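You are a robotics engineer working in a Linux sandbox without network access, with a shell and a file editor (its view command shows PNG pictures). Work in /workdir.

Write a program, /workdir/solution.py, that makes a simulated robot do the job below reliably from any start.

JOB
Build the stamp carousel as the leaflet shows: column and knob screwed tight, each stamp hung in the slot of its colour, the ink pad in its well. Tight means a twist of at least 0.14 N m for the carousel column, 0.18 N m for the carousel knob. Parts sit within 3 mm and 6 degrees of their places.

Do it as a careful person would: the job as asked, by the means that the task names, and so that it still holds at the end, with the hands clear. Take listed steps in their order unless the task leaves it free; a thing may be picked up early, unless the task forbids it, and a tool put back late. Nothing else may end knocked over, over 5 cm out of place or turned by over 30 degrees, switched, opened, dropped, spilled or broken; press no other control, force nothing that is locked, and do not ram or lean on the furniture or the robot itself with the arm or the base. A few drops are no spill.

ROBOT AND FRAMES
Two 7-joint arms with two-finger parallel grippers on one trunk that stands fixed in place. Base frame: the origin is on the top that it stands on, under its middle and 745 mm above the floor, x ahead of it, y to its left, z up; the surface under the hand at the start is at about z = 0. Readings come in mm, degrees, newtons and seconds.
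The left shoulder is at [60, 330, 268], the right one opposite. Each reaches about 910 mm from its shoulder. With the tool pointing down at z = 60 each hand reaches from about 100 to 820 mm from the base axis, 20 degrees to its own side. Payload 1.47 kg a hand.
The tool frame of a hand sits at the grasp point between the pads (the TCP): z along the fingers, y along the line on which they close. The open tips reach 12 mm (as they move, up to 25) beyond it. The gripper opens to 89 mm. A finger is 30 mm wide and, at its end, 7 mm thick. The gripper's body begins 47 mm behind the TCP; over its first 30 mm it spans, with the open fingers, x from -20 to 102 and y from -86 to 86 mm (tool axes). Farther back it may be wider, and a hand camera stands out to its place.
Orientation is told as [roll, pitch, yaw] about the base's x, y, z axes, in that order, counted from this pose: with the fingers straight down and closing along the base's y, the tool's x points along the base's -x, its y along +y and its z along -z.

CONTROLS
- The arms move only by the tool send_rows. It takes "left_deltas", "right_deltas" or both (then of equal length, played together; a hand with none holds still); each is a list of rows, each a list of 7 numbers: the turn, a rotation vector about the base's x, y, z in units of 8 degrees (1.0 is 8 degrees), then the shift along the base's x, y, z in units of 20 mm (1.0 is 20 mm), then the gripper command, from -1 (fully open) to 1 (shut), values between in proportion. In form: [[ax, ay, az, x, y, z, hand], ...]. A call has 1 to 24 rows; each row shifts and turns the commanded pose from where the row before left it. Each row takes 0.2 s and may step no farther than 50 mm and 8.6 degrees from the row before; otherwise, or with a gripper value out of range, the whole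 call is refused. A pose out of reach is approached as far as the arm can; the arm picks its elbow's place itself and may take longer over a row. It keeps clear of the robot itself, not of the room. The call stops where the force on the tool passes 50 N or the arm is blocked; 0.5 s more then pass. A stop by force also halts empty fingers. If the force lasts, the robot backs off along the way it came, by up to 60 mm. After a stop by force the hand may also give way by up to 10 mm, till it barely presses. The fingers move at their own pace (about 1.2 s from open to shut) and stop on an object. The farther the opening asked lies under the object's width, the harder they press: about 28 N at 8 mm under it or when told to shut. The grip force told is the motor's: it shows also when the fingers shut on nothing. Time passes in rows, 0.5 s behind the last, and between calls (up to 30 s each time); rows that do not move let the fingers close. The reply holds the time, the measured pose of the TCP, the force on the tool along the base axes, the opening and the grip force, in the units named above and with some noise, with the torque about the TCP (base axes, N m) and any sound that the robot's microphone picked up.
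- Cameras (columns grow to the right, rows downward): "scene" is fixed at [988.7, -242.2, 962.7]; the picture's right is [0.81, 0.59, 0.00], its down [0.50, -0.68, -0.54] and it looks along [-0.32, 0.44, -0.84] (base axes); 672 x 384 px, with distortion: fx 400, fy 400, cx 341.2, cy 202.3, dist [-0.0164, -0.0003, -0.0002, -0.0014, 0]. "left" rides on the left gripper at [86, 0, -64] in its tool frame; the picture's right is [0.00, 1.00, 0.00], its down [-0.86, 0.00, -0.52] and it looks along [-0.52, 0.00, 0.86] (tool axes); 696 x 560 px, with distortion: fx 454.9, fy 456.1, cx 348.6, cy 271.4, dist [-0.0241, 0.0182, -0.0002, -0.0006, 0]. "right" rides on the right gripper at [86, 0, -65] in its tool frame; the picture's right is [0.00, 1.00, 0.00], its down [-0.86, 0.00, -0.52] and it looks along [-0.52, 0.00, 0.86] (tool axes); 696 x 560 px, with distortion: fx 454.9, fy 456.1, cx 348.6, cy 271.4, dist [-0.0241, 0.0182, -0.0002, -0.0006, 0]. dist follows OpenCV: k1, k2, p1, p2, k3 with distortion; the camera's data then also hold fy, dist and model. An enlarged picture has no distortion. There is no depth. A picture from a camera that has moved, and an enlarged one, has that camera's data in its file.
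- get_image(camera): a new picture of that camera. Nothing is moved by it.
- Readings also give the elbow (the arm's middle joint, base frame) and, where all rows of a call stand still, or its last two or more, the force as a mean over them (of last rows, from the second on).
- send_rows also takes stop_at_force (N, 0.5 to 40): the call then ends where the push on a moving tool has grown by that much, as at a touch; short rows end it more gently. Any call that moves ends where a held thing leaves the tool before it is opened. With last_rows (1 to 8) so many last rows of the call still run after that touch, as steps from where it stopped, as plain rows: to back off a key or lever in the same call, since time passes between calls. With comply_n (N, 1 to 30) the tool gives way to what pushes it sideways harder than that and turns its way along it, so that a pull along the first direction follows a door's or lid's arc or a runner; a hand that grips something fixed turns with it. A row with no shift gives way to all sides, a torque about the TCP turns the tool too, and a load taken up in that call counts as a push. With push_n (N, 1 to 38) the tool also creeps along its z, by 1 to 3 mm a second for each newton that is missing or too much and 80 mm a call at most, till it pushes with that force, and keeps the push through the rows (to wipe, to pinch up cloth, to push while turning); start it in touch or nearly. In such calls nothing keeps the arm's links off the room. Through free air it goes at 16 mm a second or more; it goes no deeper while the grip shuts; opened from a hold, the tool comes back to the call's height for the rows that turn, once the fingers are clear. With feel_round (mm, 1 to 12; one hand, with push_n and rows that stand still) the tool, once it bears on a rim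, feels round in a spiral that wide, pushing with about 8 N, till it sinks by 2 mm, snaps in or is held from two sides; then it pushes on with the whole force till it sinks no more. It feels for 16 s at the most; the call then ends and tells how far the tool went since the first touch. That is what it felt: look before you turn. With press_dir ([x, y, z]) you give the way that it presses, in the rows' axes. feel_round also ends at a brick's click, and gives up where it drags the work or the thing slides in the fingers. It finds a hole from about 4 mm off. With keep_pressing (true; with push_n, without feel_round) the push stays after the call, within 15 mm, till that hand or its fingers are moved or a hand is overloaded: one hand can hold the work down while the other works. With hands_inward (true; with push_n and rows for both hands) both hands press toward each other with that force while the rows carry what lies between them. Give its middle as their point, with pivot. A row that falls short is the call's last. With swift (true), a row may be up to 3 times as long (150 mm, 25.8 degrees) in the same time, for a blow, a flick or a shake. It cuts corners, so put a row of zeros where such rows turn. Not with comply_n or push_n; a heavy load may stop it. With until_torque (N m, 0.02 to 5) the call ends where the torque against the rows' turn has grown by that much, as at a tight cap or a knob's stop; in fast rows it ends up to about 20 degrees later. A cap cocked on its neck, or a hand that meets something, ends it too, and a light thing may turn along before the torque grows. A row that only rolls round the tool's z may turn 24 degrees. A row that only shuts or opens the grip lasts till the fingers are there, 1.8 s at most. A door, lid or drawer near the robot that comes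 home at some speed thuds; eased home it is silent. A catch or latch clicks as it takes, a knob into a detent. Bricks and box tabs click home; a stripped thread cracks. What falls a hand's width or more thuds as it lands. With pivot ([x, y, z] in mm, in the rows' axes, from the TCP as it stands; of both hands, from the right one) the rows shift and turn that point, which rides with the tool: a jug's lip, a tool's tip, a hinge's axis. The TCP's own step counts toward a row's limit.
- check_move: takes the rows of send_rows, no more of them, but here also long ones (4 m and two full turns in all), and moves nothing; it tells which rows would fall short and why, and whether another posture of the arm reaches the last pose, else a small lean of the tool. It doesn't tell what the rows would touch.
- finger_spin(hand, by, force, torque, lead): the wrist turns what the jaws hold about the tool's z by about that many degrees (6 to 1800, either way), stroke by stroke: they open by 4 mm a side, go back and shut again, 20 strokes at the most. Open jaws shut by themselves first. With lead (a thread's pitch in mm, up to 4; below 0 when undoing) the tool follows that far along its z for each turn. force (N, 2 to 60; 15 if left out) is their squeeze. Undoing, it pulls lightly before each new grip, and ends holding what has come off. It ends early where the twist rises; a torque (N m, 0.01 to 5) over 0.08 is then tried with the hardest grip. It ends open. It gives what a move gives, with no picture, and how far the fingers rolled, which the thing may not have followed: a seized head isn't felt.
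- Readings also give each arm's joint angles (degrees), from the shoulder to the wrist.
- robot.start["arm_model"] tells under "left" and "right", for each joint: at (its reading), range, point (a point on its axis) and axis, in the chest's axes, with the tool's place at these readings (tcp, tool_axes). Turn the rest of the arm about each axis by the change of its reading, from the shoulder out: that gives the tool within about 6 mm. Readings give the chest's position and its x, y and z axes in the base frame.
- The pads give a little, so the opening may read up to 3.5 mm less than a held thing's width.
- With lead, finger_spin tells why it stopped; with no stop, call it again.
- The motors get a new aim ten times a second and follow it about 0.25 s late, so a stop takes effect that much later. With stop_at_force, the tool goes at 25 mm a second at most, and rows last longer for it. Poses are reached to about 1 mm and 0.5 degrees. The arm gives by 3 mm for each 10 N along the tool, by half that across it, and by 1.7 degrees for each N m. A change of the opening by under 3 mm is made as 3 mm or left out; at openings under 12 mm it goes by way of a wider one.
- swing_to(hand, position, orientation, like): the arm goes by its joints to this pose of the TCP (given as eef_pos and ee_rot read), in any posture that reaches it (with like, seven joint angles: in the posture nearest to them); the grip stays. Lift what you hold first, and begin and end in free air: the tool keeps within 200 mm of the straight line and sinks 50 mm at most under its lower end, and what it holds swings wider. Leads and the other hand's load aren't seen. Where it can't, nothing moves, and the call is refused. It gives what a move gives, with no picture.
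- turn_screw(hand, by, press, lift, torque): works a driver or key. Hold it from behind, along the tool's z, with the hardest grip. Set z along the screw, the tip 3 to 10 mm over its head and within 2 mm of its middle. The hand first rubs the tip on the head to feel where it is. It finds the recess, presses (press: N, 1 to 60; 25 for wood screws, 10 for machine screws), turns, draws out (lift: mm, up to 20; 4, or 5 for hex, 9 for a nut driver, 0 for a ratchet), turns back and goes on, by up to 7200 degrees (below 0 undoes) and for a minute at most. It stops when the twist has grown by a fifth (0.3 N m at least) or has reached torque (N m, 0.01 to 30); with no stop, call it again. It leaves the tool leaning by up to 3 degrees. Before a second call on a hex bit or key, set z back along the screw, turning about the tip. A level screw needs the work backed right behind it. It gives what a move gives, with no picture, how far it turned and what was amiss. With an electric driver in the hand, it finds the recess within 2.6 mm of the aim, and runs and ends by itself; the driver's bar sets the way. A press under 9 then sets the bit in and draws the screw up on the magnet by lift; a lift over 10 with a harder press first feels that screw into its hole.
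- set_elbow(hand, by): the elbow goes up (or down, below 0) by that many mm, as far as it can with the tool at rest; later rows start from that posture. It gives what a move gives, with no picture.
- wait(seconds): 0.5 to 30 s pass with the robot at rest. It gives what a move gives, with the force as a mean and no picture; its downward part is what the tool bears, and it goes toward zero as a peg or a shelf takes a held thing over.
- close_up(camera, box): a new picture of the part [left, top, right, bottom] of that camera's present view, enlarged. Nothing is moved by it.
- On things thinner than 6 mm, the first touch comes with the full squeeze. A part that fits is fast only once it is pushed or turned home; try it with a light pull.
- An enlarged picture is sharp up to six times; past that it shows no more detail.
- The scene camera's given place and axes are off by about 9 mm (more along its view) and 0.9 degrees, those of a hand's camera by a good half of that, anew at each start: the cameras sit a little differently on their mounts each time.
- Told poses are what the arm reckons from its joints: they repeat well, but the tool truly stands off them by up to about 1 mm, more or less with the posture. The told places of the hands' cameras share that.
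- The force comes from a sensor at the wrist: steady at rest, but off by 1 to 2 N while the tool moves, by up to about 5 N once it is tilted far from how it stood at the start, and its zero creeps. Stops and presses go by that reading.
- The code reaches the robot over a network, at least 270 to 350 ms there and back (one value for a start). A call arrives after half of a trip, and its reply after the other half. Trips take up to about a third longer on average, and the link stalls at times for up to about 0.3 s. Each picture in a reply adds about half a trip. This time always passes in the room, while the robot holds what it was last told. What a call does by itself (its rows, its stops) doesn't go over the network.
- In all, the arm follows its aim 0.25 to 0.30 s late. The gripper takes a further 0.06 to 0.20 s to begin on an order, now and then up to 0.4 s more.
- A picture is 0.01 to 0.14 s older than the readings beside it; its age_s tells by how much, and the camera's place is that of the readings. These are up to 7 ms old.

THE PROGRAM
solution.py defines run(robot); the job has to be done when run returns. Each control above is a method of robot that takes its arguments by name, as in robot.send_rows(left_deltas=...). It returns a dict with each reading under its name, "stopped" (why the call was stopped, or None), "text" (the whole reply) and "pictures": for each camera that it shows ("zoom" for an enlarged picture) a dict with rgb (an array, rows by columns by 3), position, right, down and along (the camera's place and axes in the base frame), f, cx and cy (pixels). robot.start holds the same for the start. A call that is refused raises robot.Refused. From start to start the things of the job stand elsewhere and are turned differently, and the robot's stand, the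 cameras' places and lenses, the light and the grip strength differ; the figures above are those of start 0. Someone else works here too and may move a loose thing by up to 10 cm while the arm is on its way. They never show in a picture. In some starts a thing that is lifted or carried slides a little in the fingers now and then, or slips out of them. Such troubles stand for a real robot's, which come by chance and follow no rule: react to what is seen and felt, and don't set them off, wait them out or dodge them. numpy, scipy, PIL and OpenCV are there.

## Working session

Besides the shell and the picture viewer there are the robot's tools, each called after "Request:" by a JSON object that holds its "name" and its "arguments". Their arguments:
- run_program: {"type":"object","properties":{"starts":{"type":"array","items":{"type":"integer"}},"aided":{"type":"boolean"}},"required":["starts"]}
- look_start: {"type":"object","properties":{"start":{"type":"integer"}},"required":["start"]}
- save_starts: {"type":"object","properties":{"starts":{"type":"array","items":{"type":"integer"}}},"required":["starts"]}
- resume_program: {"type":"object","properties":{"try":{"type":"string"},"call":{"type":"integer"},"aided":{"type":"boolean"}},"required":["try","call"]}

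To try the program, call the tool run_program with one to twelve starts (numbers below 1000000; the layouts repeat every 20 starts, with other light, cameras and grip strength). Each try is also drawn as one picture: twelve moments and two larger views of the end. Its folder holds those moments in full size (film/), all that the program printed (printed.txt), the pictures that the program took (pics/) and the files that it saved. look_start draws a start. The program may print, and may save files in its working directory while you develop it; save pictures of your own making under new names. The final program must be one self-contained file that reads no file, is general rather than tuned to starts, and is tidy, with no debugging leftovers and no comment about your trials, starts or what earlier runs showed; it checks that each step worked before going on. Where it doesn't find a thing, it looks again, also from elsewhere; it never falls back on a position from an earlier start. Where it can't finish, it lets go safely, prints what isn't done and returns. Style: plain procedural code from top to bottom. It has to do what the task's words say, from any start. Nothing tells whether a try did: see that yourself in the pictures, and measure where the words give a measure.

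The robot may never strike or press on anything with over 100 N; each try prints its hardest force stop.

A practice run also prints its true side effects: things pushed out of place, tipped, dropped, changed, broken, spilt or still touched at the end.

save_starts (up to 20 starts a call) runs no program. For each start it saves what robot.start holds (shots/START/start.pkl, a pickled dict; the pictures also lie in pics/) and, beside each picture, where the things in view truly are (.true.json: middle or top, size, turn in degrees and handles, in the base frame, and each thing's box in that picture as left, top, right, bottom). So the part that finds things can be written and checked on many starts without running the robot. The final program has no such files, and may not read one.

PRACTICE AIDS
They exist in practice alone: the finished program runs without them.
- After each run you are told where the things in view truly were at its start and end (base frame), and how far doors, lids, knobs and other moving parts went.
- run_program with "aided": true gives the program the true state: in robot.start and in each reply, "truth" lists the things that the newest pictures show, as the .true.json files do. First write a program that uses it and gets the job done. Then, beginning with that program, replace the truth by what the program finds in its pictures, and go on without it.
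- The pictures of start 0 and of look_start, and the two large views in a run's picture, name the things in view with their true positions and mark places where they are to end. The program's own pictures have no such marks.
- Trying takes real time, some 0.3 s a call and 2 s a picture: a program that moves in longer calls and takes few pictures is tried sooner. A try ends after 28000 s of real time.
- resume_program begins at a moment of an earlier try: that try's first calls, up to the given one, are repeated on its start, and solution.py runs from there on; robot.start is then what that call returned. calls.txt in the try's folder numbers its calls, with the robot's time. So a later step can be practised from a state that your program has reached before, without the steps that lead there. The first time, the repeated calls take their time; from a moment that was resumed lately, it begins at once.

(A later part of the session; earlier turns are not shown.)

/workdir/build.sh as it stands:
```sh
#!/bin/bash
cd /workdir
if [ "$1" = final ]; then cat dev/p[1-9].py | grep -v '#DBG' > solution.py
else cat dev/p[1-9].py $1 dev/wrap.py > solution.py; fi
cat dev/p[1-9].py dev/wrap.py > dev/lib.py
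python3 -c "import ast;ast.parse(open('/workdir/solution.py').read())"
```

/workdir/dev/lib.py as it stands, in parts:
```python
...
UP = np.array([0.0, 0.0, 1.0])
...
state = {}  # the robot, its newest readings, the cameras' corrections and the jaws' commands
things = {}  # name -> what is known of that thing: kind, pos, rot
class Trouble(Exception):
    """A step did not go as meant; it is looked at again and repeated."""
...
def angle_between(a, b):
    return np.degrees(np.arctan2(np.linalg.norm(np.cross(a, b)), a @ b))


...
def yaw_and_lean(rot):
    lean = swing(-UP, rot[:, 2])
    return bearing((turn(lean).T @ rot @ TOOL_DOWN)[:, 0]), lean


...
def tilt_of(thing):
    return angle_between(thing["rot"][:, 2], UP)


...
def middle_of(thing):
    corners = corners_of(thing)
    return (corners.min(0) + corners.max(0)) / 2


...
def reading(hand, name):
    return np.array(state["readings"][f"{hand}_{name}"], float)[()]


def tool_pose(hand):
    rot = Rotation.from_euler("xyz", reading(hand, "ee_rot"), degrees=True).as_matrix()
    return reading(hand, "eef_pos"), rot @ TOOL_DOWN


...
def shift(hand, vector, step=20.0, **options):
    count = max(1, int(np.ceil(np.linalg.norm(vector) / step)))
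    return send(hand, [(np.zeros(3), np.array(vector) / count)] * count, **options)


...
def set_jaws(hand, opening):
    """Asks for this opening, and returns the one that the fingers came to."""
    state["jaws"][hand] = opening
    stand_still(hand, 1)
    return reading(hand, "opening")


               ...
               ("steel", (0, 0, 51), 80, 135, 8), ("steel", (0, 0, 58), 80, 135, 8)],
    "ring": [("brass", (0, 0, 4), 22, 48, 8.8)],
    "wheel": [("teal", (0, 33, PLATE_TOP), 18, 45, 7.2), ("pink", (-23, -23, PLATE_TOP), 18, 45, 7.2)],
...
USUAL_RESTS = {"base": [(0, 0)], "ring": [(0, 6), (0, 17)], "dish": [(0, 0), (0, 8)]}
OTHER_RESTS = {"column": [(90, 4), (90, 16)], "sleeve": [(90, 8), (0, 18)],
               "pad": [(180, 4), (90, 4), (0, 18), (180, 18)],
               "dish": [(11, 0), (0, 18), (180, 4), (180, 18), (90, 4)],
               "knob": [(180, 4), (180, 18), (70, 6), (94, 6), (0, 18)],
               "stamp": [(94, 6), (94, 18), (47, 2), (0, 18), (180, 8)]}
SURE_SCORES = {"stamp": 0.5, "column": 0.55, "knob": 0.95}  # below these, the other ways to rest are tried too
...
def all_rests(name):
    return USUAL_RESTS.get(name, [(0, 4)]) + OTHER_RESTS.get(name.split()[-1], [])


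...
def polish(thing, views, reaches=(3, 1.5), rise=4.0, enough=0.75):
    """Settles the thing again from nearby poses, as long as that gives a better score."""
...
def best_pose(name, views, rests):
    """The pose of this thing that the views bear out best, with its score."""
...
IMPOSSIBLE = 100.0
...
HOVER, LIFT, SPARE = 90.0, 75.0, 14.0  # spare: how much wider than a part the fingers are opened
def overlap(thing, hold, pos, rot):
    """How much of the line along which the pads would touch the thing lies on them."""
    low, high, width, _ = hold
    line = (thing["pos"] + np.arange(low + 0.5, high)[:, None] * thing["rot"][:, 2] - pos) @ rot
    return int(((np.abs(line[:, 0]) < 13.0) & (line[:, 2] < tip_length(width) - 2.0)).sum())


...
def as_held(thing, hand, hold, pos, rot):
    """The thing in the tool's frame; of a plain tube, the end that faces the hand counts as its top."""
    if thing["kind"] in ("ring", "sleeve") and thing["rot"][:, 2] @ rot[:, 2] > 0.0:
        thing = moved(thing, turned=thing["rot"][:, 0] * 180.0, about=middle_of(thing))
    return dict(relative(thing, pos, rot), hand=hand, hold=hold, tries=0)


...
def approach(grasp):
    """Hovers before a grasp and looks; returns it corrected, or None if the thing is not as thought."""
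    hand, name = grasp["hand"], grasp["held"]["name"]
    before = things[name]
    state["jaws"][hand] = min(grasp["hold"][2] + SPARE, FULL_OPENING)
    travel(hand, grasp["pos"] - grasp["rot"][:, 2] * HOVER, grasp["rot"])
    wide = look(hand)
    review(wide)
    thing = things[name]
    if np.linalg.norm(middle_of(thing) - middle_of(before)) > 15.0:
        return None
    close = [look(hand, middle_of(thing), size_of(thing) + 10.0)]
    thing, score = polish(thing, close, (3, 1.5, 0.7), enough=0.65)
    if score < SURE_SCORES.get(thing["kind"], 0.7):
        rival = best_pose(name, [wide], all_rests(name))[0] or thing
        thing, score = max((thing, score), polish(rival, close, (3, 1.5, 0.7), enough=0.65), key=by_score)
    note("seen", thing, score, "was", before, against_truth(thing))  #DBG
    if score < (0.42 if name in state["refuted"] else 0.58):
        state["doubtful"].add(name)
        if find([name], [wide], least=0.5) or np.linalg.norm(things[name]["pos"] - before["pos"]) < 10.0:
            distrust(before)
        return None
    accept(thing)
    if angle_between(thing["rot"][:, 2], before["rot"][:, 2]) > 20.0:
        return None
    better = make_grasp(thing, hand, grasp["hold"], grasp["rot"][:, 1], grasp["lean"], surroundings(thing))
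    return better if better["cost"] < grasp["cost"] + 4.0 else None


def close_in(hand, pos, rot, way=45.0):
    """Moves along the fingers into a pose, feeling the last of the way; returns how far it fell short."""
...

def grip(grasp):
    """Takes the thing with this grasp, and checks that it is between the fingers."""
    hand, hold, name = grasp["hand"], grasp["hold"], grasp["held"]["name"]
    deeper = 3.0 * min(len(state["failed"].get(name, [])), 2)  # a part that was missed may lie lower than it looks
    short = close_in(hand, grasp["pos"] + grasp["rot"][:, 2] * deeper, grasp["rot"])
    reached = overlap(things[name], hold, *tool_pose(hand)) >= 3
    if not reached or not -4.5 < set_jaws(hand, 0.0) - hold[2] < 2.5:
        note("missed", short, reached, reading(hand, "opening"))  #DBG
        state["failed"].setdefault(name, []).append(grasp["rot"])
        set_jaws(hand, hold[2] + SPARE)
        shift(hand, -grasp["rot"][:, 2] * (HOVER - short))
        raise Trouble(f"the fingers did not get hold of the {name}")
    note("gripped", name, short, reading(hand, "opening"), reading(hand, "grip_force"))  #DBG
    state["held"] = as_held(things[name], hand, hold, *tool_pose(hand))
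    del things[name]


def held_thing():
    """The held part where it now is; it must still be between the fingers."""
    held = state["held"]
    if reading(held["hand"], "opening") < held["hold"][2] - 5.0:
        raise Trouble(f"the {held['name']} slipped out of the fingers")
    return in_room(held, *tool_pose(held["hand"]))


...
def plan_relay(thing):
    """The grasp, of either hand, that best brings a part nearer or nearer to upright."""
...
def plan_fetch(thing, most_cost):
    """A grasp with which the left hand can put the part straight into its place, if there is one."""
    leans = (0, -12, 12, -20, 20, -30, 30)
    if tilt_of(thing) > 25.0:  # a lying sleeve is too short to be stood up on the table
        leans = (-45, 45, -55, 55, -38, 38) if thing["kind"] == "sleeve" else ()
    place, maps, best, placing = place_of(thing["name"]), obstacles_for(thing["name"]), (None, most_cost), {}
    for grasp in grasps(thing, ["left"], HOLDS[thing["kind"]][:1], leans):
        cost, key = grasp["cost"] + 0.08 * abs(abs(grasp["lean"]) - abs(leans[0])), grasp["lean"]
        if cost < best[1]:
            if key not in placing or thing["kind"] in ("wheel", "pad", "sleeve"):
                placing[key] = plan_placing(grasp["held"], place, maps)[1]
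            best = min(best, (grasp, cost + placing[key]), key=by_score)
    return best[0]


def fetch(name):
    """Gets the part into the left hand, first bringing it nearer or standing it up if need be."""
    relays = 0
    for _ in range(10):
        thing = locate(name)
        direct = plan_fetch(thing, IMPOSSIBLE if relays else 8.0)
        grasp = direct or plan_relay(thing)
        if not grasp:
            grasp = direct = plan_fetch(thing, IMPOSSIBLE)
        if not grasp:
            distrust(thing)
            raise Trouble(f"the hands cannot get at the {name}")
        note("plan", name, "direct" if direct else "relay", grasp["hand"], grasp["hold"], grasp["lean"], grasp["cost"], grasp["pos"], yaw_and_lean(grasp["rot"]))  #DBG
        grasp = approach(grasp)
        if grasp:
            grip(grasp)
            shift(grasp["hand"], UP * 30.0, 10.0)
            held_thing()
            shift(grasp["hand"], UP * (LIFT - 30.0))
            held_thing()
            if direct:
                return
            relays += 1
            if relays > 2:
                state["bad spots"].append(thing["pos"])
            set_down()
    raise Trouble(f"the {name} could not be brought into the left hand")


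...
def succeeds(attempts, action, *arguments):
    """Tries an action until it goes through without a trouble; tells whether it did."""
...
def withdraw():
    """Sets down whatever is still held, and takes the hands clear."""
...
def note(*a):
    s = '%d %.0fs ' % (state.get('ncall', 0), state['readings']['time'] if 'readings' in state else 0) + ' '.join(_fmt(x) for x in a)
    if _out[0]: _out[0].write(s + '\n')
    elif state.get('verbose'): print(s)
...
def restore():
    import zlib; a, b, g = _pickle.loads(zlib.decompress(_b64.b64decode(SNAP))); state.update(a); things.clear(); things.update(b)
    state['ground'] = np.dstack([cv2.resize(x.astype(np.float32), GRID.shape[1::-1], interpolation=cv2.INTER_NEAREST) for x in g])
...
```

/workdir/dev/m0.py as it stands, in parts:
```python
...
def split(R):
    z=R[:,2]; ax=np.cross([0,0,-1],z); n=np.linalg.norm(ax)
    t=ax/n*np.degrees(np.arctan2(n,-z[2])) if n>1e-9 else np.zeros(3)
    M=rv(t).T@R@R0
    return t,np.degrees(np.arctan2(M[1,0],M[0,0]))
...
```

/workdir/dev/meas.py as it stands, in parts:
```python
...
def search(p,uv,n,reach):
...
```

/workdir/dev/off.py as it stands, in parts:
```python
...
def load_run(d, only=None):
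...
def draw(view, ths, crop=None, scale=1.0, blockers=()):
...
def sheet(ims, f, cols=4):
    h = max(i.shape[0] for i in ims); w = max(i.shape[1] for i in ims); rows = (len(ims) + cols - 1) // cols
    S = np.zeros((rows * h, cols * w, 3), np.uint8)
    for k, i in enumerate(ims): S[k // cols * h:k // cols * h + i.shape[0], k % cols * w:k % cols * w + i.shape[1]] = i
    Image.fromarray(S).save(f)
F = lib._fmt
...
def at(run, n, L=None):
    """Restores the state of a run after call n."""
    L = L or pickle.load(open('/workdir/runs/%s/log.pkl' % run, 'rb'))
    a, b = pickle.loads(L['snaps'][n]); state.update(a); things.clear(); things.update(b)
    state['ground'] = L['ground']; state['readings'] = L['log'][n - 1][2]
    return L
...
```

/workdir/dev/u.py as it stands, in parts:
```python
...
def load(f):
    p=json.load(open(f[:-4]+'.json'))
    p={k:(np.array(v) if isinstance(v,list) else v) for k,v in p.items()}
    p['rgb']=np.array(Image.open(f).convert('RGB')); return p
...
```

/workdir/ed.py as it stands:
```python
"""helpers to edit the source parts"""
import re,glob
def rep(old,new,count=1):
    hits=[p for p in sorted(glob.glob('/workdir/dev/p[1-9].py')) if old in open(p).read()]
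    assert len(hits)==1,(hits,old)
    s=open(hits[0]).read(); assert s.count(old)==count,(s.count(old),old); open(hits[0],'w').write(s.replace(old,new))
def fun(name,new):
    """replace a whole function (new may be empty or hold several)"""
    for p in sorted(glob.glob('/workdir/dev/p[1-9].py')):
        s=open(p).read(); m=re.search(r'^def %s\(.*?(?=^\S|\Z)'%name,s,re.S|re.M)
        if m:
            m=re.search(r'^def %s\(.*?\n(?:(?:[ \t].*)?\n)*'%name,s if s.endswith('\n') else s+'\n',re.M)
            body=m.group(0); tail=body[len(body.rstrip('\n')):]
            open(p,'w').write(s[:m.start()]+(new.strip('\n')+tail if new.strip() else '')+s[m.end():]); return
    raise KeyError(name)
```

View /workdir/v/a.png

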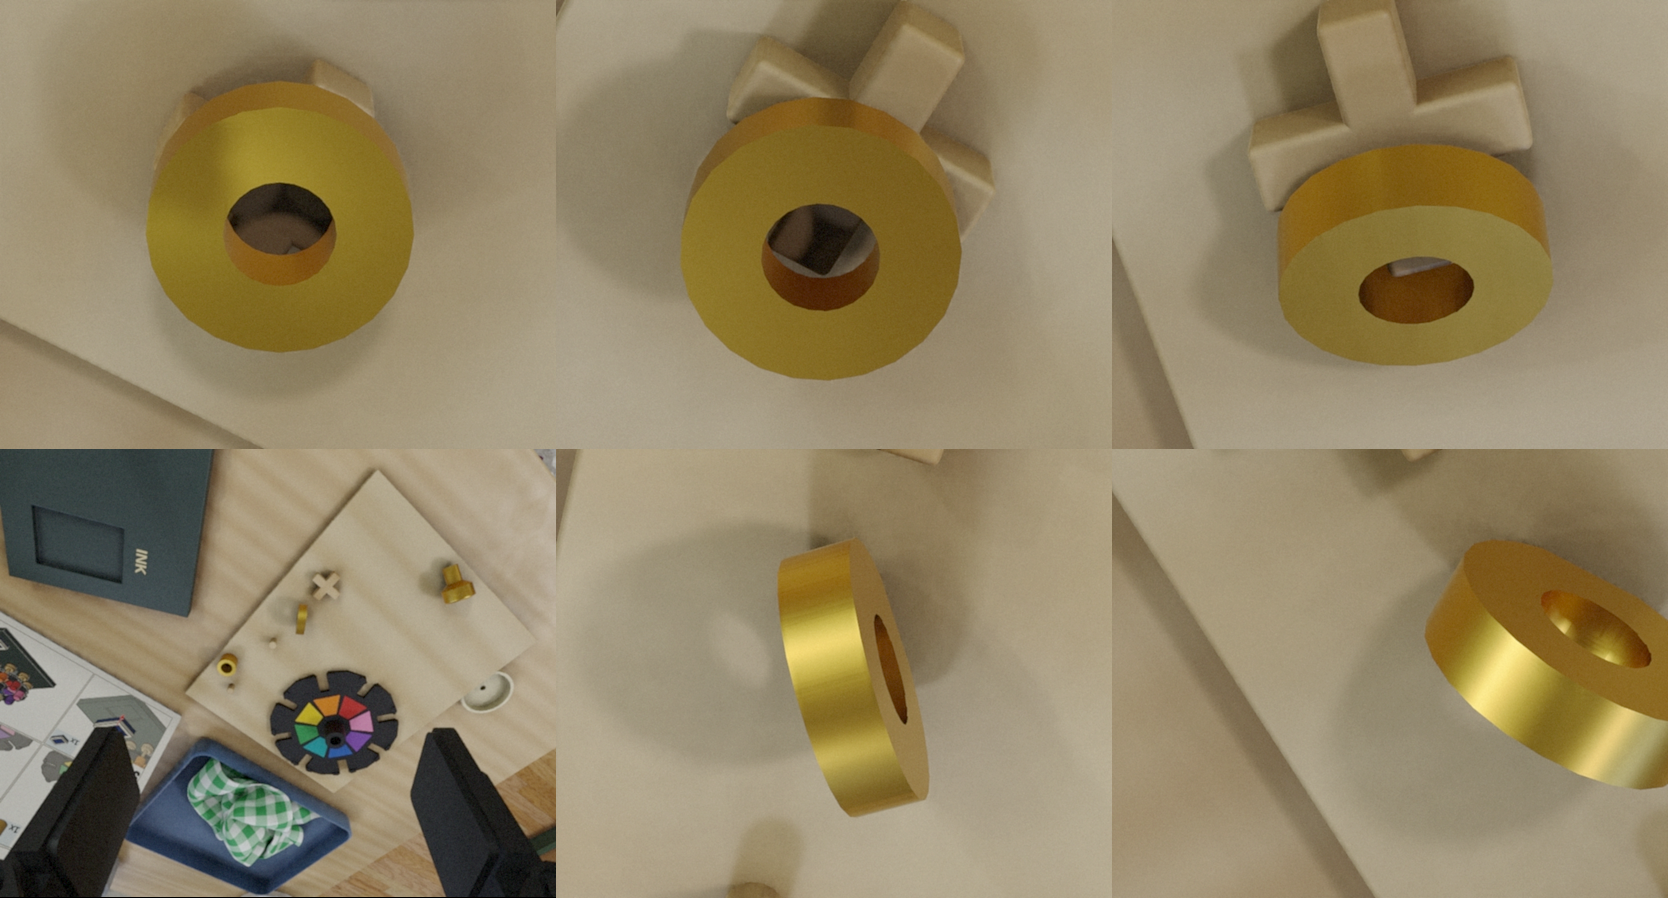

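```bash
cd /workdir/dev && cat off.py | head -70; cat e30.py; cat e41.py; cat wrap.py | head -90; cat ../snap.py
```

```text
"""Offline helpers: replay pictures of a run into views."""
import sys, pickle, glob, os, json, numpy as np, cv2
sys.path.insert(0, '/workdir/dev')
import lib
from lib import *
from PIL import Image
class FakeRobot:
    start = {'time': 0}
    class Refused(Exception): pass
begin(FakeRobot)
def load_run(d, only=None):
    L = pickle.load(open(d + '/log.pkl', 'rb'))
    state.update(gain={}, mount={'left': np.zeros(6), 'right': np.zeros(6)}, truth={}, log=[])
    views = []; T = {}
    files = [f for f in sorted(glob.glob(d + '/pics/*.png'), key=lambda f: int(os.path.basename(f).split('_')[0])) if not os.path.basename(f).startswith('000')]
    for i, (name, k, rd, tr, pics) in enumerate(L['log']):
        if tr: 
            for t in tr: T.setdefault(t['name'], t)
        if name in ('get_image', 'close_up'):
            for c, p in pics.items():
                f = files.pop(0); assert f.endswith(c + '.png'), (f, c)
                if only is not None and (i + 1) not in only and k['camera'] in state['gain']: continue
                state['readings'] = rd
                v = make_view(k['camera'], dict(p, rgb=np.array(Image.open(f).convert('RGB'))))
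                v['n'] = i + 1; v['zoom'] = c == 'zoom'; v['truth'] = {t['name']: t for t in tr or []}
                views.append(v)
    return L, views, T
KIND = {'carousel base': 'base', 'column': 'column', 'ring': 'ring', 'wheel': 'wheel', 'sleeve': 'sleeve', 'dish': 'dish', 'knob': 'knob', 'office': 'stamp', 'pad tin': 'pad'}
def short(name):
    k = next(v for a, v in KIND.items() if a in name)
    return name.split()[0] + ' stamp' if k == 'stamp' else k
def true_thing(t):
    k = next(v for a, v in KIND.items() if a in t['name'])
    R = turn(UP * t['yaw'])
    if t['tilt'] > 150: R = turn([180, 0, 0])
    return new_thing(short(t['name']), np.array(t['centre']) - R[:, 2] * t['size'][2] / 2, R)
def draw(view, ths, crop=None, scale=1.0, blockers=()):
    im = np.clip(view['rgb'] / GRADES, 0, 255).astype(np.uint8)
    im = (255 * (im / 255.) ** 0.8).astype(np.uint8)
    o = np.zeros(2)
    if crop is not None:
        c = project(view, crop[0]); r = crop[1] / pixel_size(view, crop[0]); scale = crop[2] / (2 * r); o = c - r
        M = np.array([[scale, 0, -o[0] * scale], [0, scale, -o[1] * scale]]); im = cv2.warpAffine(im, M, (crop[2], crop[2]), flags=cv2.INTER_CUBIC)
    elif scale != 1:
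        M = np.array([[scale, 0, 0], [0, scale, 0.]]); im = cv2.warpAffine(im, M, (int(im.shape[1] * scale), int(im.shape[0] * scale)), flags=cv2.INTER_CUBIC)
    for th in ths:
        p, d = visible_edges(th, view, 1.5, blockers); p = th['pos'] + p @ th['rot'].T
        for q in (project(view, p) - o) * scale:
            if 0 <= q[0] < im.shape[1] - 1 and 0 <= q[1] < im.shape[0] - 1: im[int(round(q[1])), int(round(q[0]))] = (0, 255, 255)
    return im
def sheet(ims, f, cols=4):
    h = max(i.shape[0] for i in ims); w = max(i.shape[1] for i in ims); rows = (len(ims) + cols - 1) // cols
    S = np.zeros((rows * h, cols * w, 3), np.uint8)
    for k, i in enumerate(ims): S[k // cols * h:k // cols * h + i.shape[0], k % cols * w:k % cols * w + i.shape[1]] = i
    Image.fromarray(S).save(f)
F = lib._fmt

LAY = pickle.load(open('/workdir/dev/layouts.pkl', 'rb'))
NAMES = ['base', 'wheel', 'pad'] + [c + ' stamp' for c in COLOURS] + ['knob', 'ring', 'sleeve', 'dish', 'column']
def err(th, t):
    c = th['pos'] + th['rot'][:, 2] * t['size'][2] / 2 if th['kind'] != 'stamp' else on_axis(th, 30)
    if th['kind'] == 'base': c = on_axis(th, 16)
    return c - t['centre'], tilt_of(th) - t['tilt']
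MOUNT = pickle.load(open('/workdir/dev/mount008.pkl', 'rb'))
def wide(s):
    f = '/tmp/w%d.pkl' % s
    if not os.path.exists(f):
        L, V, T = load_run('/workdir/runs/008_start%d' % s); V = [v for v in V if not v['zoom']]
        for v in V: v['rgb'] = v['rgb'].astype(np.float16)
        pickle.dump(V, open(f, 'wb'))

def tumble(name, tilt):
    """dev: brings the part to this tilt with the relay's own means"""
    global resting_way, raising_cost
    keep = resting_way, raising_cost
    def way(held):
        axis = held["rot"][:, 2]; side = unit(np.cross([0.0, 1.0, 0.0], axis)); side = -side * np.sign(side[2])
        if held["hold"] == HOLDS["pad"][1] and tilt == 90: return None, IMPOSSIBLE
        up = np.cos(np.radians(tilt)) * axis + np.sin(np.radians(tilt)) * side
        fingers = resting_pose(held, levelled(up, 0.0), np.zeros(3))[0] + hand_points(round(held["hold"][2]))[0] @ levelled(up, 0.0).T
        lean = angle_between(up, -UP)
        return (up, 0.1 * lean) if lean < 63 and fingers[:, 2].min() > -10 else (None, IMPOSSIBLE)
    def flipped_cost(thing, maps): return keep[1](moved(thing, turned=thing["rot"][:, 0] * 180.0, about=middle_of(thing)), maps)
    for attempt in range(4):
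        thing = locate(name)
        if abs(tilt_of(thing) - tilt) < 15: return
        resting_way, raising_cost = way, flipped_cost
        try:
            grasp = plan_relay(thing)
            note("dev plan", name, tilt, grasp and (grasp["hand"], grasp["lean"], grasp["cost"]))
            if grasp:
                grasp = approach(grasp)
                if grasp: grip(grasp); shift(grasp["hand"], UP * LIFT); set_down()
                continue
        except Trouble as trouble:
            note("DEV TROUBLE", name, trouble); resting_way, raising_cost = keep; recover(); continue
        finally: resting_way, raising_cost = keep
        if tilt_of(thing) > 45: return
        fetch(name); state["bad spots"].append(thing["pos"]); set_down()


def main():
    survey()
    for name, tilts in (("dish", (90, 180)), ("pad", (90, 180)), ("sleeve", (90,))):
        try:
            for tilt in tilts: tumble(name, tilt)
        except Trouble as trouble:
            note("DEV TROUBLE", name, trouble); recover()
        note("TUMBLED", name, things[name], truth_of(name)); print(name, round(tilt_of(things[name])))
        things[name] = moved(things[name], (40.0, 0.0, 0.0)); state["doubtful"].add(name); locate(name)
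    for name in (*STACK, "pad"):
        if name == "knob": continue
        if not do_step(name): print(name, "failed"); recover()
    withdraw()

def main():
    restore()
    state["troubled"] = True
    state["doubtful"].add("knob")
    note(sorted(state["placed"]), sorted(state["tried"]))
    recover()
    put_in_place("knob")
    note(things["knob"], sorted(state["doubtful"]))

# ---- development wrapper
import time as _time, pickle as _pickle, traceback as _tb, base64 as _b64
_out = [None]
def _fmt(a):
    if isinstance(a, (float, np.floating)): return '%.2f' % a
    if isinstance(a, np.ndarray): return '[' + ' '.join('%.1f' % x for x in a.ravel()) + ']'
    if isinstance(a, (list, tuple)): return '[' + ' '.join(_fmt(x) for x in a) + ']'
    if isinstance(a, dict) and 'kind' in a: return '<%s %s t%.1f>%.0f y%.1f>' % (a['name'], _fmt(a['pos']), tilt_of(a), bearing(a['rot'][:, 2]), bearing(a['rot'][:, 0]))
    return str(a)
def note(*a):
    s = '%d %.0fs ' % (state.get('ncall', 0), state['readings']['time'] if 'readings' in state else 0) + ' '.join(_fmt(x) for x in a)
    if _out[0]: _out[0].write(s + '\n')
    elif state.get('verbose'): print(s)
_order = order
_SKIP = ('robot', 'readings', 'log', 'snaps', 'truth', 'ground', 'grounds')
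def restore():
    import zlib; a, b, g = _pickle.loads(zlib.decompress(_b64.b64decode(SNAP))); state.update(a); things.clear(); things.update(b)
    state['ground'] = np.dstack([cv2.resize(x.astype(np.float32), GRID.shape[1::-1], interpolation=cv2.INTER_NEAREST) for x in g])
def order(name, **k):
    state['snaps'].setdefault(state['ncall'], _pickle.dumps(({a: b for a, b in state.items() if a not in _SKIP}, things)))
    r = _order(name, **k); state['ncall'] = state.get('ncall', 0) + 1
    rd = state['readings']
    state['log'].append((name, k, {a: b for a, b in rd.items() if a not in ('pictures', 'truth')}, r.get('truth'),
                         {c: {a: b for a, b in p.items() if a != 'rgb'} for c, p in r.get('pictures', {}).items()}))
    if r.get('truth'): state['truth'].update({t['name']: t for t in r['truth']})
    ex = [l for l in r['text'].split('\n') if not l.startswith(('left_', 'right_', 'chest', 'time', 'left joints', 'right joints', 'taken', 'stops so', 'hardest')) and 'times; it has' not in l]
    if ex: note('   >>', name, ' | '.join(ex)[:600])
    return r
def truth(n): return next(t for k, t in state['truth'].items() if n in k)
_run = run
def run(robot):
    _out[0] = open('out.txt', 'w', buffering=1); t = _time.time(); c = _time.process_time()
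    state['log'] = []; state['ncall'] = 0; state['snaps'] = {}; state['truth'] = {x['name']: x for x in robot.start.get('truth') or []}
    try:
        if 'main' in globals(): begin(robot); main()
        else: _run(robot)
    except Exception:
        note('CRASH', _tb.format_exc()); print(_tb.format_exc()[-300:])
    note('real', _time.time() - t, 'cpu', _time.process_time() - c)
    state['snaps'].setdefault(state['ncall'], _pickle.dumps(({a: b for a, b in state.items() if a not in _SKIP}, things)))
    _pickle.dump({'snaps': state['snaps'], 'log': state['log'], 'mount': state.get('mount'), 'gain': state.get('gain'), 'things': things, 'ground': state.get('ground')}, open('log.pkl', 'wb'))
_TN = {'base': 'carousel base', 'pad': 'pad tin'}
def truth_of(n):
    k = _TN.get(n) or (n.split()[0] + ' office' if 'stamp' in n else n)
    t = next((t for a, t in state.get('truth', {}).items() if k in a), None)
    return '' if t is None else 'T%s y%s t%s' % (t['centre'], t['yaw'], t['tilt'])
def against_truth(th):
    n = th['name']; k = _TN.get(n) or (n.split()[0] + ' office' if 'stamp' in n else n)
    t = next((t for a, t in state.get('truth', {}).items() if k in a), None)
    if t is None: return ''
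    return 'E%s t%s y%s' % (_fmt(on_axis(th, t['size'][2] / 2) - t['centre']), t['tilt'], t['yaw'])
import sys,pickle,base64,zlib,numpy as np
L=pickle.load(open('/workdir/runs/%s/log.pkl'%sys.argv[1],'rb')); n=int(sys.argv[2])
a,b=pickle.loads(L['snaps'][n]); g=[x[::2,::2].astype(np.float16) for x in np.moveaxis(L['ground'],-1,0)]
print('SNAP=%r'%base64.b64encode(zlib.compress(pickle.dumps((a,b,g)))).decode())
```

```bash
cd /workdir && cat calls.py; cat dev/t43.py
```

```text
"""calls.py RUN a b: the calls with readings"""
import sys,pickle,numpy as np
L=pickle.load(open('/workdir/runs/'+sys.argv[1]+'/log.pkl','rb'))['log']
np.set_printoptions(precision=1,suppress=True)
for i in range(int(sys.argv[2]),min(int(sys.argv[3]),len(L))+1):
    n,k,rd,tr,p=L[i-1]
    h='right' if 'right_deltas' in k or k.get('hand')=='right' or k.get('camera')=='right' else 'left'
    rows=k.get(h+'_deltas'); s=''
    if rows:
        r=np.array(rows); s='n%d d%s t%s g%.0f'%(len(r),np.round(r[:,3:6].sum(0)*20).astype(int),np.round(r[:,:3].sum(0)*8).astype(int),(1-r[-1,6])*44.5)
    o={a:b for a,b in k.items() if 'deltas' not in a and a not in('hand','camera','box')}
    print(i,'%.0f'%rd['time'],n[:6],h[0],s,o or '','->',np.array(rd[h+'_eef_pos']),np.round(rd[h+'_ee_rot']).astype(int),'F',np.array(rd[h+'_wrist_force']),'o',rd[h+'_opening'],rd[h+'_grip_force'],(rd['stopped'] or '')[:40])
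import pickle,glob,re,numpy as np,sys
TN={'pad':'pad tin','base':'carousel base'}
for d in sorted(glob.glob('/workdir/runs/0*_start*')):
    no=int(d.split('/')[-1][:3])
    if no<int(sys.argv[1]) or no in (24,25): continue
    try: txt=open(d+'/out.txt').read()
    except: continue
    ns=[int(l.split()[0]) for l in txt.split('\n') if 'TROUBLE' in l and ('left the tool' in l or 'slipped' in l)]
    if not ns: continue
    try: L=pickle.load(open(d+'/log.pkl','rb'))
    except: continue
    for n in ns:
        a,b=pickle.loads(L['snaps'][n-1]); h=a['held']
        if not h: continue
        nm=h['name']; key=TN.get(nm) or (nm.split()[0]+' office' if 'stamp' in nm else nm)
        rd=L['log'][n-1][2]; p=np.array(rd[h['hand']+'_eef_pos']); 
        t=next((t for i in range(n+1,len(L['log'])) for t in L['log'][i][3] or [] if key in t['name']),None)
        k=L['log'][n-1][1]; rows=k.get(h['hand']+'_deltas') or []
        print(d.split('/')[-1].replace('_start','/'),n,nm.replace(' stamp',' s'),'rows',len(rows),'tcp',p.round().astype(int),'->',t and np.array(t['centre'],int),t and t['tilt'],'d',t and int(np.linalg.norm(np.array(t['centre'][:2])-p[:2])))
```

```bash
cd /workdir && cat > dev/t67.py <<'E'
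import pickle,glob,re,numpy as np,collections
R=collections.defaultdict(list)
for d in sorted(glob.glob('/workdir/runs/0*_start*')):
    if int(d.split('/')[-1][:3])<31: continue
    try: txt=open(d+'/out.txt').read(); L=pickle.load(open(d+'/log.pkl','rb'))['log']
    except: continue
    for m in re.finditer(r'^(\d+) \S+ gripped ([a-z ]+) ([\d.]+) ([\d.]+)',txt,re.M):
        n=int(m[1]); k=L[n-1][1]; h='right' if 'right_deltas' in k else 'left'
        if n>=len(L): continue
        f=[np.array(L[i][2][h+'_wrist_force']) for i in (n-3,n-2,n-1,n)]
        j=n-2
        while 'stop_at_force' in L[j][1] or float(m[3])>0 and j==n-2: j-=1
        free=np.array(L[j][2][h+'_wrist_force'])
        R[m[2].split()[-1]].append(((f[3]-free)[2],np.linalg.norm((f[2]-free)[:2]),float(m[4]),d[-12:],n))
for k,v in R.items():
    a=np.array([x[:3] for x in v]); print(k,len(v),'dFz',np.percentile(a[:,0],[0,1,50,99,100]).round(1),'side',np.percentile(a[:,1],[50,99,100]).round(1),'open',np.percentile(a[:,2],[0,5,50,95,100]).round(1), [x[3:] for x in v if x[0]<-2.6])
E
python3 dev/t67.py
```

```text
Traceback (most recent call last):
  File "/workdir/dev/t67.py", line 8, in <module>
    n=int(m[1]); k=L[n-1][1]; h='right' if 'right_deltas' in k else 'left'
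                   ~^^^^^
IndexError: list index out of range
```

```bash
cd /workdir && sed -i 's/<31: continue/<31 or int(d.split("\/")[-1][:3]) in (34,35,40,41): continue/' dev/t67.py && python3 dev/t67.py
```

```text
column 78 dFz [-2.6 -2.5 -2.  -1.7 -1.5] side [0.4 1.5 2. ] open [11.5 11.5 11.6 12.  12.1] []
ring 76 dFz [-6.5 -2.5 -0.6 -0.1  0. ] side [0.3 1.6 2.9] open [27.5 27.5 28.8 30.  30.8] [('044_start916', 128)]
wheel 76 dFz [-2.  -1.8 -1.2 -0.6 -0.5] side [0.5 1.9 2. ] open [21.9 22.2 23.5 24.1 24.2] []
sleeve 83 dFz [-1.2 -1.1 -0.4  0.3  0.4] side [0.3 1.1 1.1] open [18.3 18.3 19.6 20.1 20.2] []
dish 105 dFz [-0.9 -0.9 -0.4  0.5  0.5] side [0.3 1.1 1.4] open [56.7 56.8 57.6 58.1 58.1] []
knob 120 dFz [-2.  -1.5 -1.  -0.3 -0.3] side [0.4 1.9 2.2] open [12.8 13.9 27.7 28.1 28.1] []
stamp 813 dFz [-1.3 -1.  -0.3  0.3  0.8] side [0.3 0.9 4.2] open [21.4 21.5 21.9 27.2 60.1] []
pad 170 dFz [-1.6 -1.3 -0.7 -0.1  0. ] side [0.3 1.4 1.5] open [50.7 50.7 76.9 77.2 77.3] []
```

```bash
cd /workdir && python3 - <<'E'
from ed import *
rep('''"ring": [("brass", (0, 0, 4), 22, 48, 8.8)],''','''"ring": [("brass", (0, 0, 4), 22, 48, 6)],''')
rep('''OTHER_RESTS = {"column": [(90, 4), (90, 16)], "sleeve": [(90, 8), (0, 18)],
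''','''OTHER_RESTS = {"column": [(90, 4), (90, 16)], "sleeve": [(90, 8), (0, 18)],
               "ring": [(25, 6), (50, 6), (90, 4), (90, 18)],
''')
rep('''    if tilt_of(thing) > 25.0:  # a lying sleeve is too short to be stood up on the table
        leans = (-45, 45, -55, 55, -38, 38) if thing["kind"] == "sleeve" else ()''','''    if tilt_of(thing) > 25.0 and thing["kind"] not in ("ring", "sleeve"):
        return None
    if 32.0 < tilt_of(thing) < 148.0:  # these two are too short to be stood up on the table
        leans = (-45, 45, -55, 55, -38, 38, -20, 20)''')
rep('''            if key not in placing or thing["kind"] in ("wheel", "pad", "sleeve"):''','''            if key not in placing or thing["kind"] in ("wheel", "pad") or tilt_of(thing) > 5.0:''')
fun('grip','''def grip(grasp):
    """Takes the thing with this grasp, and checks that it is between the fingers and nothing heavier with it."""
    hand, hold, name = grasp["hand"], grasp["hold"], grasp["held"]["name"]
    deeper = 3.0 * min(len(state["failed"].get(name, [])), 2)  # a part that was missed may lie lower than it looks
    unloaded = reading(hand, "wrist_force")[2]
    short = close_in(hand, grasp["pos"] + grasp["rot"][:, 2] * deeper, grasp["rot"])
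    if overlap(things[name], hold, *tool_pose(hand)) >= 3 and -4.5 < set_jaws(hand, 0.0) - hold[2] < 2.5:
        note("gripped", name, short, reading(hand, "opening"), reading(hand, "grip_force"))  #DBG
        held = as_held(things[name], hand, hold, *tool_pose(hand))
        shift(hand, UP * 6.0)
        if unloaded - reading(hand, "wrist_force")[2] < 4.0:
            state["held"] = held
            del things[name]
            return
        shift(hand, -UP * 6.0, 2.0)
    note("missed", short, reading(hand, "opening"))  #DBG
    state["failed"].setdefault(name, []).append(grasp["rot"])
    set_jaws(hand, hold[2] + SPARE)
    shift(hand, -grasp["rot"][:, 2] * (HOVER - short))
    raise Trouble(f"the fingers did not get hold of the {name}")
''')
rep('''            shift(grasp["hand"], UP * 30.0, 10.0)
            held_thing()''','''            shift(grasp["hand"], UP * 24.0, 8.0)
            held_thing()''')
E
./build.sh; tail -22 dev/off.py; cd dev; cat > t68.py <<'E'
from off import *
import time
run='044_start916'
L,V,T=load_run('/workdir/runs/'+run,only=[109,120,122,124,125,134,136,139,142,145,146,148,150]); V={v['n']:v for v in V}; ims=[]
for n,z in ((109,0),(120,0),(122,0),(124,125),(134,0),(136,0),(139,0),(142,0),(145,146),(148,0),(150,0)):
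    at(run,n,L); t=time.time()
    a=best_pose('ring',[V[n]],USUAL_RESTS['ring']); b=best_pose('ring',[V[n]],OTHER_RESTS['ring'])
    print(n,F(a),F(b),'%.1fs'%(time.time()-t))
    th=max(a,b,key=by_score)[0]
    if z:
        th,s=polish(th,[V[z]],(3,1.5,0.7),enough=0.65); print('   close',F(th),s); ims.append(draw(V[z],[th],scale=0.7))
        things['ring']=th; t=time.time()
        for g in (plan_fetch(th,IMPOSSIBLE),plan_relay(th)):
            print('   ',g and (g['hand'],g['lean'],round(g['cost'],1),F(g['pos']),F(yaw_and_lean(g['rot'])),F(g['held'])),'%.1fs'%(time.time()-t))
sheet(ims,'/workdir/v/a.png',2)
E
python3 t68.py
```

```text
    c = th['pos'] + th['rot'][:, 2] * t['size'][2] / 2 if th['kind'] != 'stamp' else on_axis(th, 30)
    if th['kind'] == 'base': c = on_axis(th, 16)
    return c - t['centre'], tilt_of(th) - t['tilt']
MOUNT = pickle.load(open('/workdir/dev/mount008.pkl', 'rb'))
def wide(s):
    f = '/tmp/w%d.pkl' % s
    if not os.path.exists(f):
        L, V, T = load_run('/workdir/runs/008_start%d' % s); V = [v for v in V if not v['zoom']]
        for v in V: v['rgb'] = v['rgb'].astype(np.float16)
        pickle.dump(V, open(f, 'wb'))
    V = pickle.load(open(f, 'rb'))
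    for v in V: v['rgb'] = v['rgb'].astype(np.float32)
    state['mount'] = MOUNT[s]; things.clear()
    return V
def u8(x): return (255 * (np.clip(x, 0, 255) / 255.) ** 0.8).astype(np.uint8)
def at(run, n, L=None):
    """Restores the state of a run after call n."""
    L = L or pickle.load(open('/workdir/runs/%s/log.pkl' % run, 'rb'))
    a, b = pickle.loads(L['snaps'][n]); state.update(a); things.clear(); things.update(b)
    state['ground'] = L['ground']; state['readings'] = L['log'][n - 1][2]
    return L
def hsv_of(v): return cv2.cvtColor(cv2.GaussianBlur(v['rgb'].astype(np.float32) / GRADES, (0, 0), 0.8), cv2.COLOR_RGB2HSV)
109 [<ring [578.1 17.1 8.0] t0.0>50 y0.0> 0.96] [<ring [578.7 17.5 9.2] t4.5>-173 y-156.7> 0.94] 0.8s
120 [None 0.00] [<ring [579.9 21.2 15.0] t90.0>25 y115.1> 0.28] 1.1s
122 [<ring [578.2 23.4 8.0] t0.0>-129 y-0.2> 0.70] [<ring [579.3 20.9 15.2] t28.8>172 y156.0> 0.99] 1.2s
124 [<ring [580.8 20.2 17.3] t0.0>175 y0.0> 0.45] [<ring [579.3 20.7 15.1] t28.1>173 y-155.0> 1.03] 1.2s
   close <ring [579.2 20.7 15.1] t28.2>174 y-154.9> 1.170884513935261
    ('left', -20, np.float64(3.2), '[574.0 20.3 40.1]', '[166.63 [1.6 -8.5 0.0]]', '<ring [1.4 -0.0 25.5] t160.0>-180 y142.3>') 2.9s
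    ('right', 0, np.float64(3.8), '[567.1 22.1 39.5]', '[179.24 [-3.2 -28.0 0.0]]', '<ring [-0.8 -0.1 27.2] t180.0>73 y157.3>') 2.9s
134 [None 0.00] [<ring [552.5 11.9 18.9] t83.0>-56 y-54.6> 1.01] 0.3s
136 [<ring [556.1 17.2 8.0] t0.0>-79 y0.0> 0.31] [<ring [555.0 16.0 18.5] t87.6>-56 y-50.9> 0.86] 1.7s
139 [<ring [557.5 6.0 8.0] t0.0>70 y0.0> 0.26] [<ring [553.7 12.4 15.0] t90.0>-57 y-147.2> 0.86] 1.5s
142 [<ring [554.3 12.6 17.3] t0.0>-2 y-0.1> 0.54] [<ring [552.7 15.1 23.0] t90.0>-56 y33.8> 1.07] 3.1s
145 [None 0.00] [<ring [552.7 13.7 20.9] t87.4>-57 y-112.9> 1.00] 0.6s
   close <ring [554.0 13.8 24.1] t87.3>-57 y-111.9> 1.1471148785372434
    ('left', 55, np.float64(6.6), '[548.7 22.0 37.1]', '[123.13 [-46.1 -30.1 0.0]]', '<ring [-0.1 0.0 21.7] t142.3>180 y175.2>') 7.8s
    ('right', -25, np.float64(2.8), '[552.3 16.4 39.5]', '[-56.87 [-20.9 -13.7 0.0]]', '<ring [-3.7 -0.0 18.3] t112.3>-0 y-9.9>') 7.8s
148 [None 0.00] [<ring [557.1 5.7 18.8] t94.3>124 y-57.5> 0.85] 0.3s
150 [<ring [558.3 19.9 0.0] t0.0>-133 y-0.1> 0.22] [<ring [560.1 10.8 15.0] t90.0>123 y-147.0> 0.69] 2.8s
```

```bash
cd /workdir && cat > dev/t69.py <<'E'
import pickle,glob,re,numpy as np,sys,collections
R=collections.defaultdict(list); N=0
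for d in sorted(glob.glob('/workdir/runs/0*_start*')):
    no=int(d.split('/')[-1][:3])
    if no<20 or no in (24,25,34,35,40,41): continue
    try: lines=open(d+'/out.txt').read().split('\n')
    except: continue
    N+=1; last=None
    for i,l in enumerate(lines):
        m=re.search(r' gripped ([a-z ]+) \d',l)
        if m: last=m[1]
        m=re.search(r' seen <%s \[([^\]]+)\]'%last,l) if last else None
        if 'TROUBLE' in l and ('left the tool' in l or 'slipped' in l):
            pat=r' seen <%s \[([^\]]+)\] t([\d.]+)'%last
            a=[re.search(pat,x) for x in lines[:i]]; a=[x for x in a if x]; b=[re.search(pat,x) for x in lines[i:]]; b=[x for x in b if x]
            R[last.split()[-1]].append('%s:%s'%(d.split('/')[-1].replace('_start','/'), 't%.0f d%.0f'%(float(b[0][2]),np.linalg.norm(np.array(a[-1][1].split(),float)-np.array(b[0][1].split(),float))) if a and b else '??'))
print(N)
for k,v in R.items(): print(k,len(v),' | '.join(v if k!='stamp' else [x.split(':')[1] for x in v]))
E
python3 dev/t69.py; python3 - <<'E'
import re,glob,numpy as np,collections
R=collections.defaultdict(list)
for f in sorted(glob.glob('/workdir/runs/04[234]_*/out.txt')):
    t=open(f).read()
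    for m in re.finditer(r'^(\d+) \S+ score ([\d.]+)\n\d+ \S+ found <([a-z ]+) ',t,re.M):
        if int(m[1])<40: R[m[3].split()[-1]].append(float(m[2]))
for k,v in R.items(): print(k,len(v),np.percentile(v,[0,10,50]).round(2))
E
```

```text
113
wheel 5 020/7:t0 d0 | 033/413:t5 d4 | 042/810:t0 d59 | 043/800:t0 d1 | 043/800:t5 d60
sleeve 6 020/7:t0 d16 | 031/214:t0 d215 | 031/214:t0 d60 | 032/308:t0 d28 | 036/514:t0 d119 | 042/817:t0 d266
stamp 56 t95 d204 | t93 d255 | t94 d265 | t98 d10 | t0 d142 | t0 d310 | t0 d90 | t94 d39 | t0 d25 | t180 d334 | t0 d25 | t94 d25 | t4 d5 | t94 d126 | t0 d102 | t94 d227 | t0 d1 | t94 d122 | t94 d161 | ?? | t0 d2 | t0 d185 | t0 d97 | t0 d130 | t0 d181 | t0 d1 | t94 d105 | t94 d246 | t0 d1 | t94 d20 | t94 d1 | t82 d116 | t92 d10 | t94 d8 | t94 d44 | t94 d24 | t94 d9 | t94 d154 | t85 d113 | t66 d30 | t94 d106 | t94 d136 | t0 d3 | t102 d29 | t104 d8 | t94 d2 | t94 d5 | t94 d8 | t94 d6 | t0 d1 | t94 d122 | t94 d74 | t94 d221 | t94 d82 | t94 d8 | t0 d249
pad 17 021/0:t9 d5 | 021/7:t20 d60 | 031/102:t0 d2 | 031/220:t0 d0 | 031/220:t0 d297 | 031/220:t0 d2 | 031/220:t0 d2 | 031/220:t0 d39 | 031/220:t0 d45 | 031/220:t0 d13 | 031/220:t0 d1 | 031/220:?? | 031/251:?? | 033/409:t0 d7 | 036/505:t0 d360 | 036/514:t0 d1 | 039/704:t0 d437
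knob 10 021/4:t102 d376 | 021/4:t71 d53 | 022/12:t180 d142 | 022/3:t0 d47 | 022/3:t70 d53 | 031/251:t70 d9 | 031/251:t70 d20 | 032/315:t70 d7 | 033/409:t0 d3 | 039/704:t70 d262
ring 5 022/12:t0 d94 | 031/251:t0 d1 | 044/916:t0 d10 | 044/916:t0 d10 | 044/916:t0 d27
dish 3 022/3:t180 d155 | 031/102:t0 d174 | 036/514:t0 d103
column 6 022/5:t0 d309 | 023/14:?? | 023/3:?? | 036/505:t0 d98 | 036/514:t0 d90 | 036/517:t0 d18
base 30 [0.87 1.06 1.17]
wheel 30 [0.86 0.99 1.06]
pad 30 [0.64 0.76 1.01]
stamp 240 [0.46 0.6  0.72]
column 30 [0.59 0.65 0.73]
ring 30 [0.64 0.69 0.84]
sleeve 30 [0.58 0.68 0.8 ]
dish 30 [0.6  0.71 0.82]
knob 30 [0.63 0.76 0.9 ]
```

```bash
cd /workdir && python3 - <<'E'
from ed import *
rep('''OTHER_RESTS = {"column": [(90, 4), (90, 16)], "sleeve": [(90, 8), (0, 18)],''','''OTHER_RESTS = {"column": [(90, 4), (90, 16)], "sleeve": [(90, 8), (35, 6), (0, 18)],''')
rep('''    if score < SURE_SCORES.get(thing["kind"], 0.7):
        rival''','''    if score < 0.95:
        rival''')
E
./build.sh; cd dev; cat > t70.py <<'E'
from off import *
import time,re
for d in sorted(glob.glob('/workdir/runs/04[234]_start*'))[int(sys.argv[1])::2]:
    run=os.path.basename(d)
    ms=[m for m in re.finditer(r'^(\d+) \S+ seen <([a-z ]+) \[[^>]+>[^>]+> ([\d.-]+) was',open(d+'/out.txt').read(),re.M) if float(m[3])<0.95]
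    if not ms: continue
    L,V,T=load_run(d,only=[int(m[1])+k for m in ms for k in (-1,0)]); V={v['n']:v for v in V}
    for m in ms:
        n,name=int(m[1]),m[2]; at(run,n-1,L); t=time.time()
        a=polish(things[name],[V[n]],(3,1.5,0.7),enough=0.65)
        r=best_pose(name,[V[n-1]],all_rests(name))[0] or a[0]; b=polish(r,[V[n]],(3,1.5,0.7),enough=0.65)
        dd=np.linalg.norm(middle_of(a[0])-middle_of(b[0])); an=angle_between(a[0]['rot'][:,2],b[0]['rot'][:,2])
        print('*' if b[1]>a[1] and (dd>1.5 or an>3) else ' ',run,n,F(a),F(b),'%.1fs'%(time.time()-t),flush=True)
E
nproc; (python3 t70.py 0 > /tmp/t70a.txt 2>&1 & python3 t70.py 1 > /tmp/t70b.txt 2>&1; wait); cat /tmp/t70[ab].txt | wc -l; grep -h '^\*' /tmp/t70[ab].txt | cut -c1-200; cat /tmp/t70[ab].txt | awk '{print $NF}' | sort -n | tail -3
```

```text
2
93
* 042_start810 541 [<yellow stamp [432.3 602.0 23.0] t94.0>-60 y165.8> 0.79] [<yellow stamp [431.2 603.9 23.1] t94.0>-61 y131.3> 0.96] 5.4s
* 043_start800 226 [<knob [515.9 -77.0 8.0] t0.0>-75 y-66.8> 0.28] [<knob [499.8 -74.5 0.0] t0.0>-51 y-0.5> 0.47] 1.4s
* 043_start800 282 [<knob [453.4 -168.3 23.8] t94.0>80 y-13.9> 0.35] [<knob [454.4 -157.3 14.2] t70.0>78 y46.0> 0.54] 2.9s
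* 044_start914 224 [<knob [479.4 -55.7 8.0] t0.0>-176 y100.0> 0.89] [<knob [478.6 -55.8 5.8] t0.8>175 y0.3> 0.91] 1.4s
* 044_start916 125 [<ring [576.8 21.0 8.0] t0.0>-121 y-0.2> 0.58] [<ring [579.2 20.7 15.1] t28.2>174 y-154.9> 1.17] 1.5s
* 044_start916 146 [<ring [554.2 10.5 17.3] t0.0>-167 y-0.2> 0.26] [<ring [554.0 13.8 24.1] t87.3>-57 y-111.9> 1.15] 1.2s
* 044_start916 168 [<ring [554.9 32.3 -0.0] t0.0>112 y-0.3> 0.10] [<ring [554.4 13.7 24.5] t87.7>-57 y-58.4> 1.06] 1.2s
* 044_start916 224 [<ring [556.7 -7.6 0.0] t0.0>-60 y-0.2> 0.04] [<ring [554.1 13.9 24.1] t87.3>-57 y-31.5> 1.18] 0.9s
* 042_start813 189 [<knob [495.5 -64.6 23.8] t94.0>97 y-176.4> 0.33] [<knob [493.9 -50.9 23.5] t70.0>100 y136.5> 0.50] 2.5s
* 042_start813 211 [<knob [483.4 -51.6 0.0] t0.0>-7 y107.8> 0.12] [<knob [472.6 -59.4 14.2] t70.0>111 y125.9> 0.91] 2.2s
* 042_start817 452 [<green stamp [688.6 579.2 23.8] t102.1>-9 y135.7> 0.83] [<green stamp [689.8 578.9 23.0] t94.0>-9 y130.0> 0.85] 1.9s
8.4s
8.6s
11.9s
```

```bash
cd /workdir && cat > dev/e45.py <<'E'

def main():
    restore()
    state["troubled"] = True
    for name in ("ring", "wheel"):
        print(name, succeeds(4, do_step, name))
    withdraw()
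E
(cat dev/e45.py; python3 snap.py 044_start916 118) > dev/_e.py && ./build.sh dev/_e.py
```

```text
(no output)
```

Request:
{"name": "resume_program", "arguments": {"try": "044_start916", "call": 118, "aided": true}}

```text
start 916: the program ran to its end; ended at 481 s after 78 calls; force stops 0; side effects: none; picture: runs/045_start916/film.png
truly, at the start (base frame, mm): stamp carousel base middle [569.0, 228.0, 16.0], turned -156.0 degrees; bearing ring middle [590.0, 20.0, 21.0], turned 0.0 degrees; red office stamp middle [587.0, 512.0, 38.0], turned -170.0 degrees; orange office stamp middle [747.0, 530.0, 13.0], turned 105.0 degrees; yellow office stamp middle [642.0, 627.0, 38.0], turned -148.0 degrees; green office stamp middle [737.0, 465.0, 13.0], turned -55.0 degrees; teal office stamp middle [658.0, 714.0, 30.0], turned 115.0 degrees; blue office stamp middle [426.0, 517.0, 38.0], turned -112.0 degrees; purple office stamp middle [706.0, 583.0, 30.0], turned -168.0 degrees; pink office stamp middle [750.0, 647.0, 13.0], turned -104.0 degrees; slotted wheel middle [472.0, -103.0, 22.0], turned 100.0 degrees; spacer sleeve middle [475.0, 15.0, 16.0], turned -96.0 degrees; clip dish middle [618.0, -201.0, 12.0], turned 44.0 degrees; blue ink pad tin middle [487.0, 695.0, 15.0], turned 154.0 degrees; carousel column middle [435.0, 20.0, 67.0], turned 0.0 degrees; carousel knob middle [680.0, -57.0, 24.0], turned 173.0 degrees
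truly, at the end (base frame, mm): stamp carousel base middle [569.0, 228.0, 16.0], turned -156.0 degrees; red office stamp middle [587.0, 512.0, 38.0], turned -170.0 degrees; orange office stamp middle [747.0, 530.0, 13.0], turned 105.0 degrees; yellow office stamp middle [642.0, 627.0, 38.0], turned -148.0 degrees; green office stamp middle [737.0, 465.0, 13.0], turned -55.0 degrees; teal office stamp middle [658.0, 714.0, 30.0], turned 115.0 degrees; blue office stamp middle [426.0, 517.0, 38.0], turned -112.0 degrees; purple office stamp middle [706.0, 583.0, 30.0], turned -168.0 degrees; pink office stamp middle [750.0, 647.0, 13.0], turned -104.0 degrees; slotted wheel middle [610.0, 247.0, 90.0], turned -156.0 degrees; spacer sleeve middle [475.0, 16.0, 16.0], turned -96.0 degrees; clip dish middle [618.0, -201.0, 12.0], turned 44.0 degrees; blue ink pad tin middle [487.0, 695.0, 15.0], turned 154.0 degrees; carousel column middle [610.0, 247.0, 78.0], turned 36.0 degrees; carousel knob middle [680.0, -56.0, 24.0], turned 172.0 degrees; stamp board middle [540.0, 555.0, 4.0], turned 90.0 degrees
ring: the fingers did not get hold of the ring
ring True
wheel True
```

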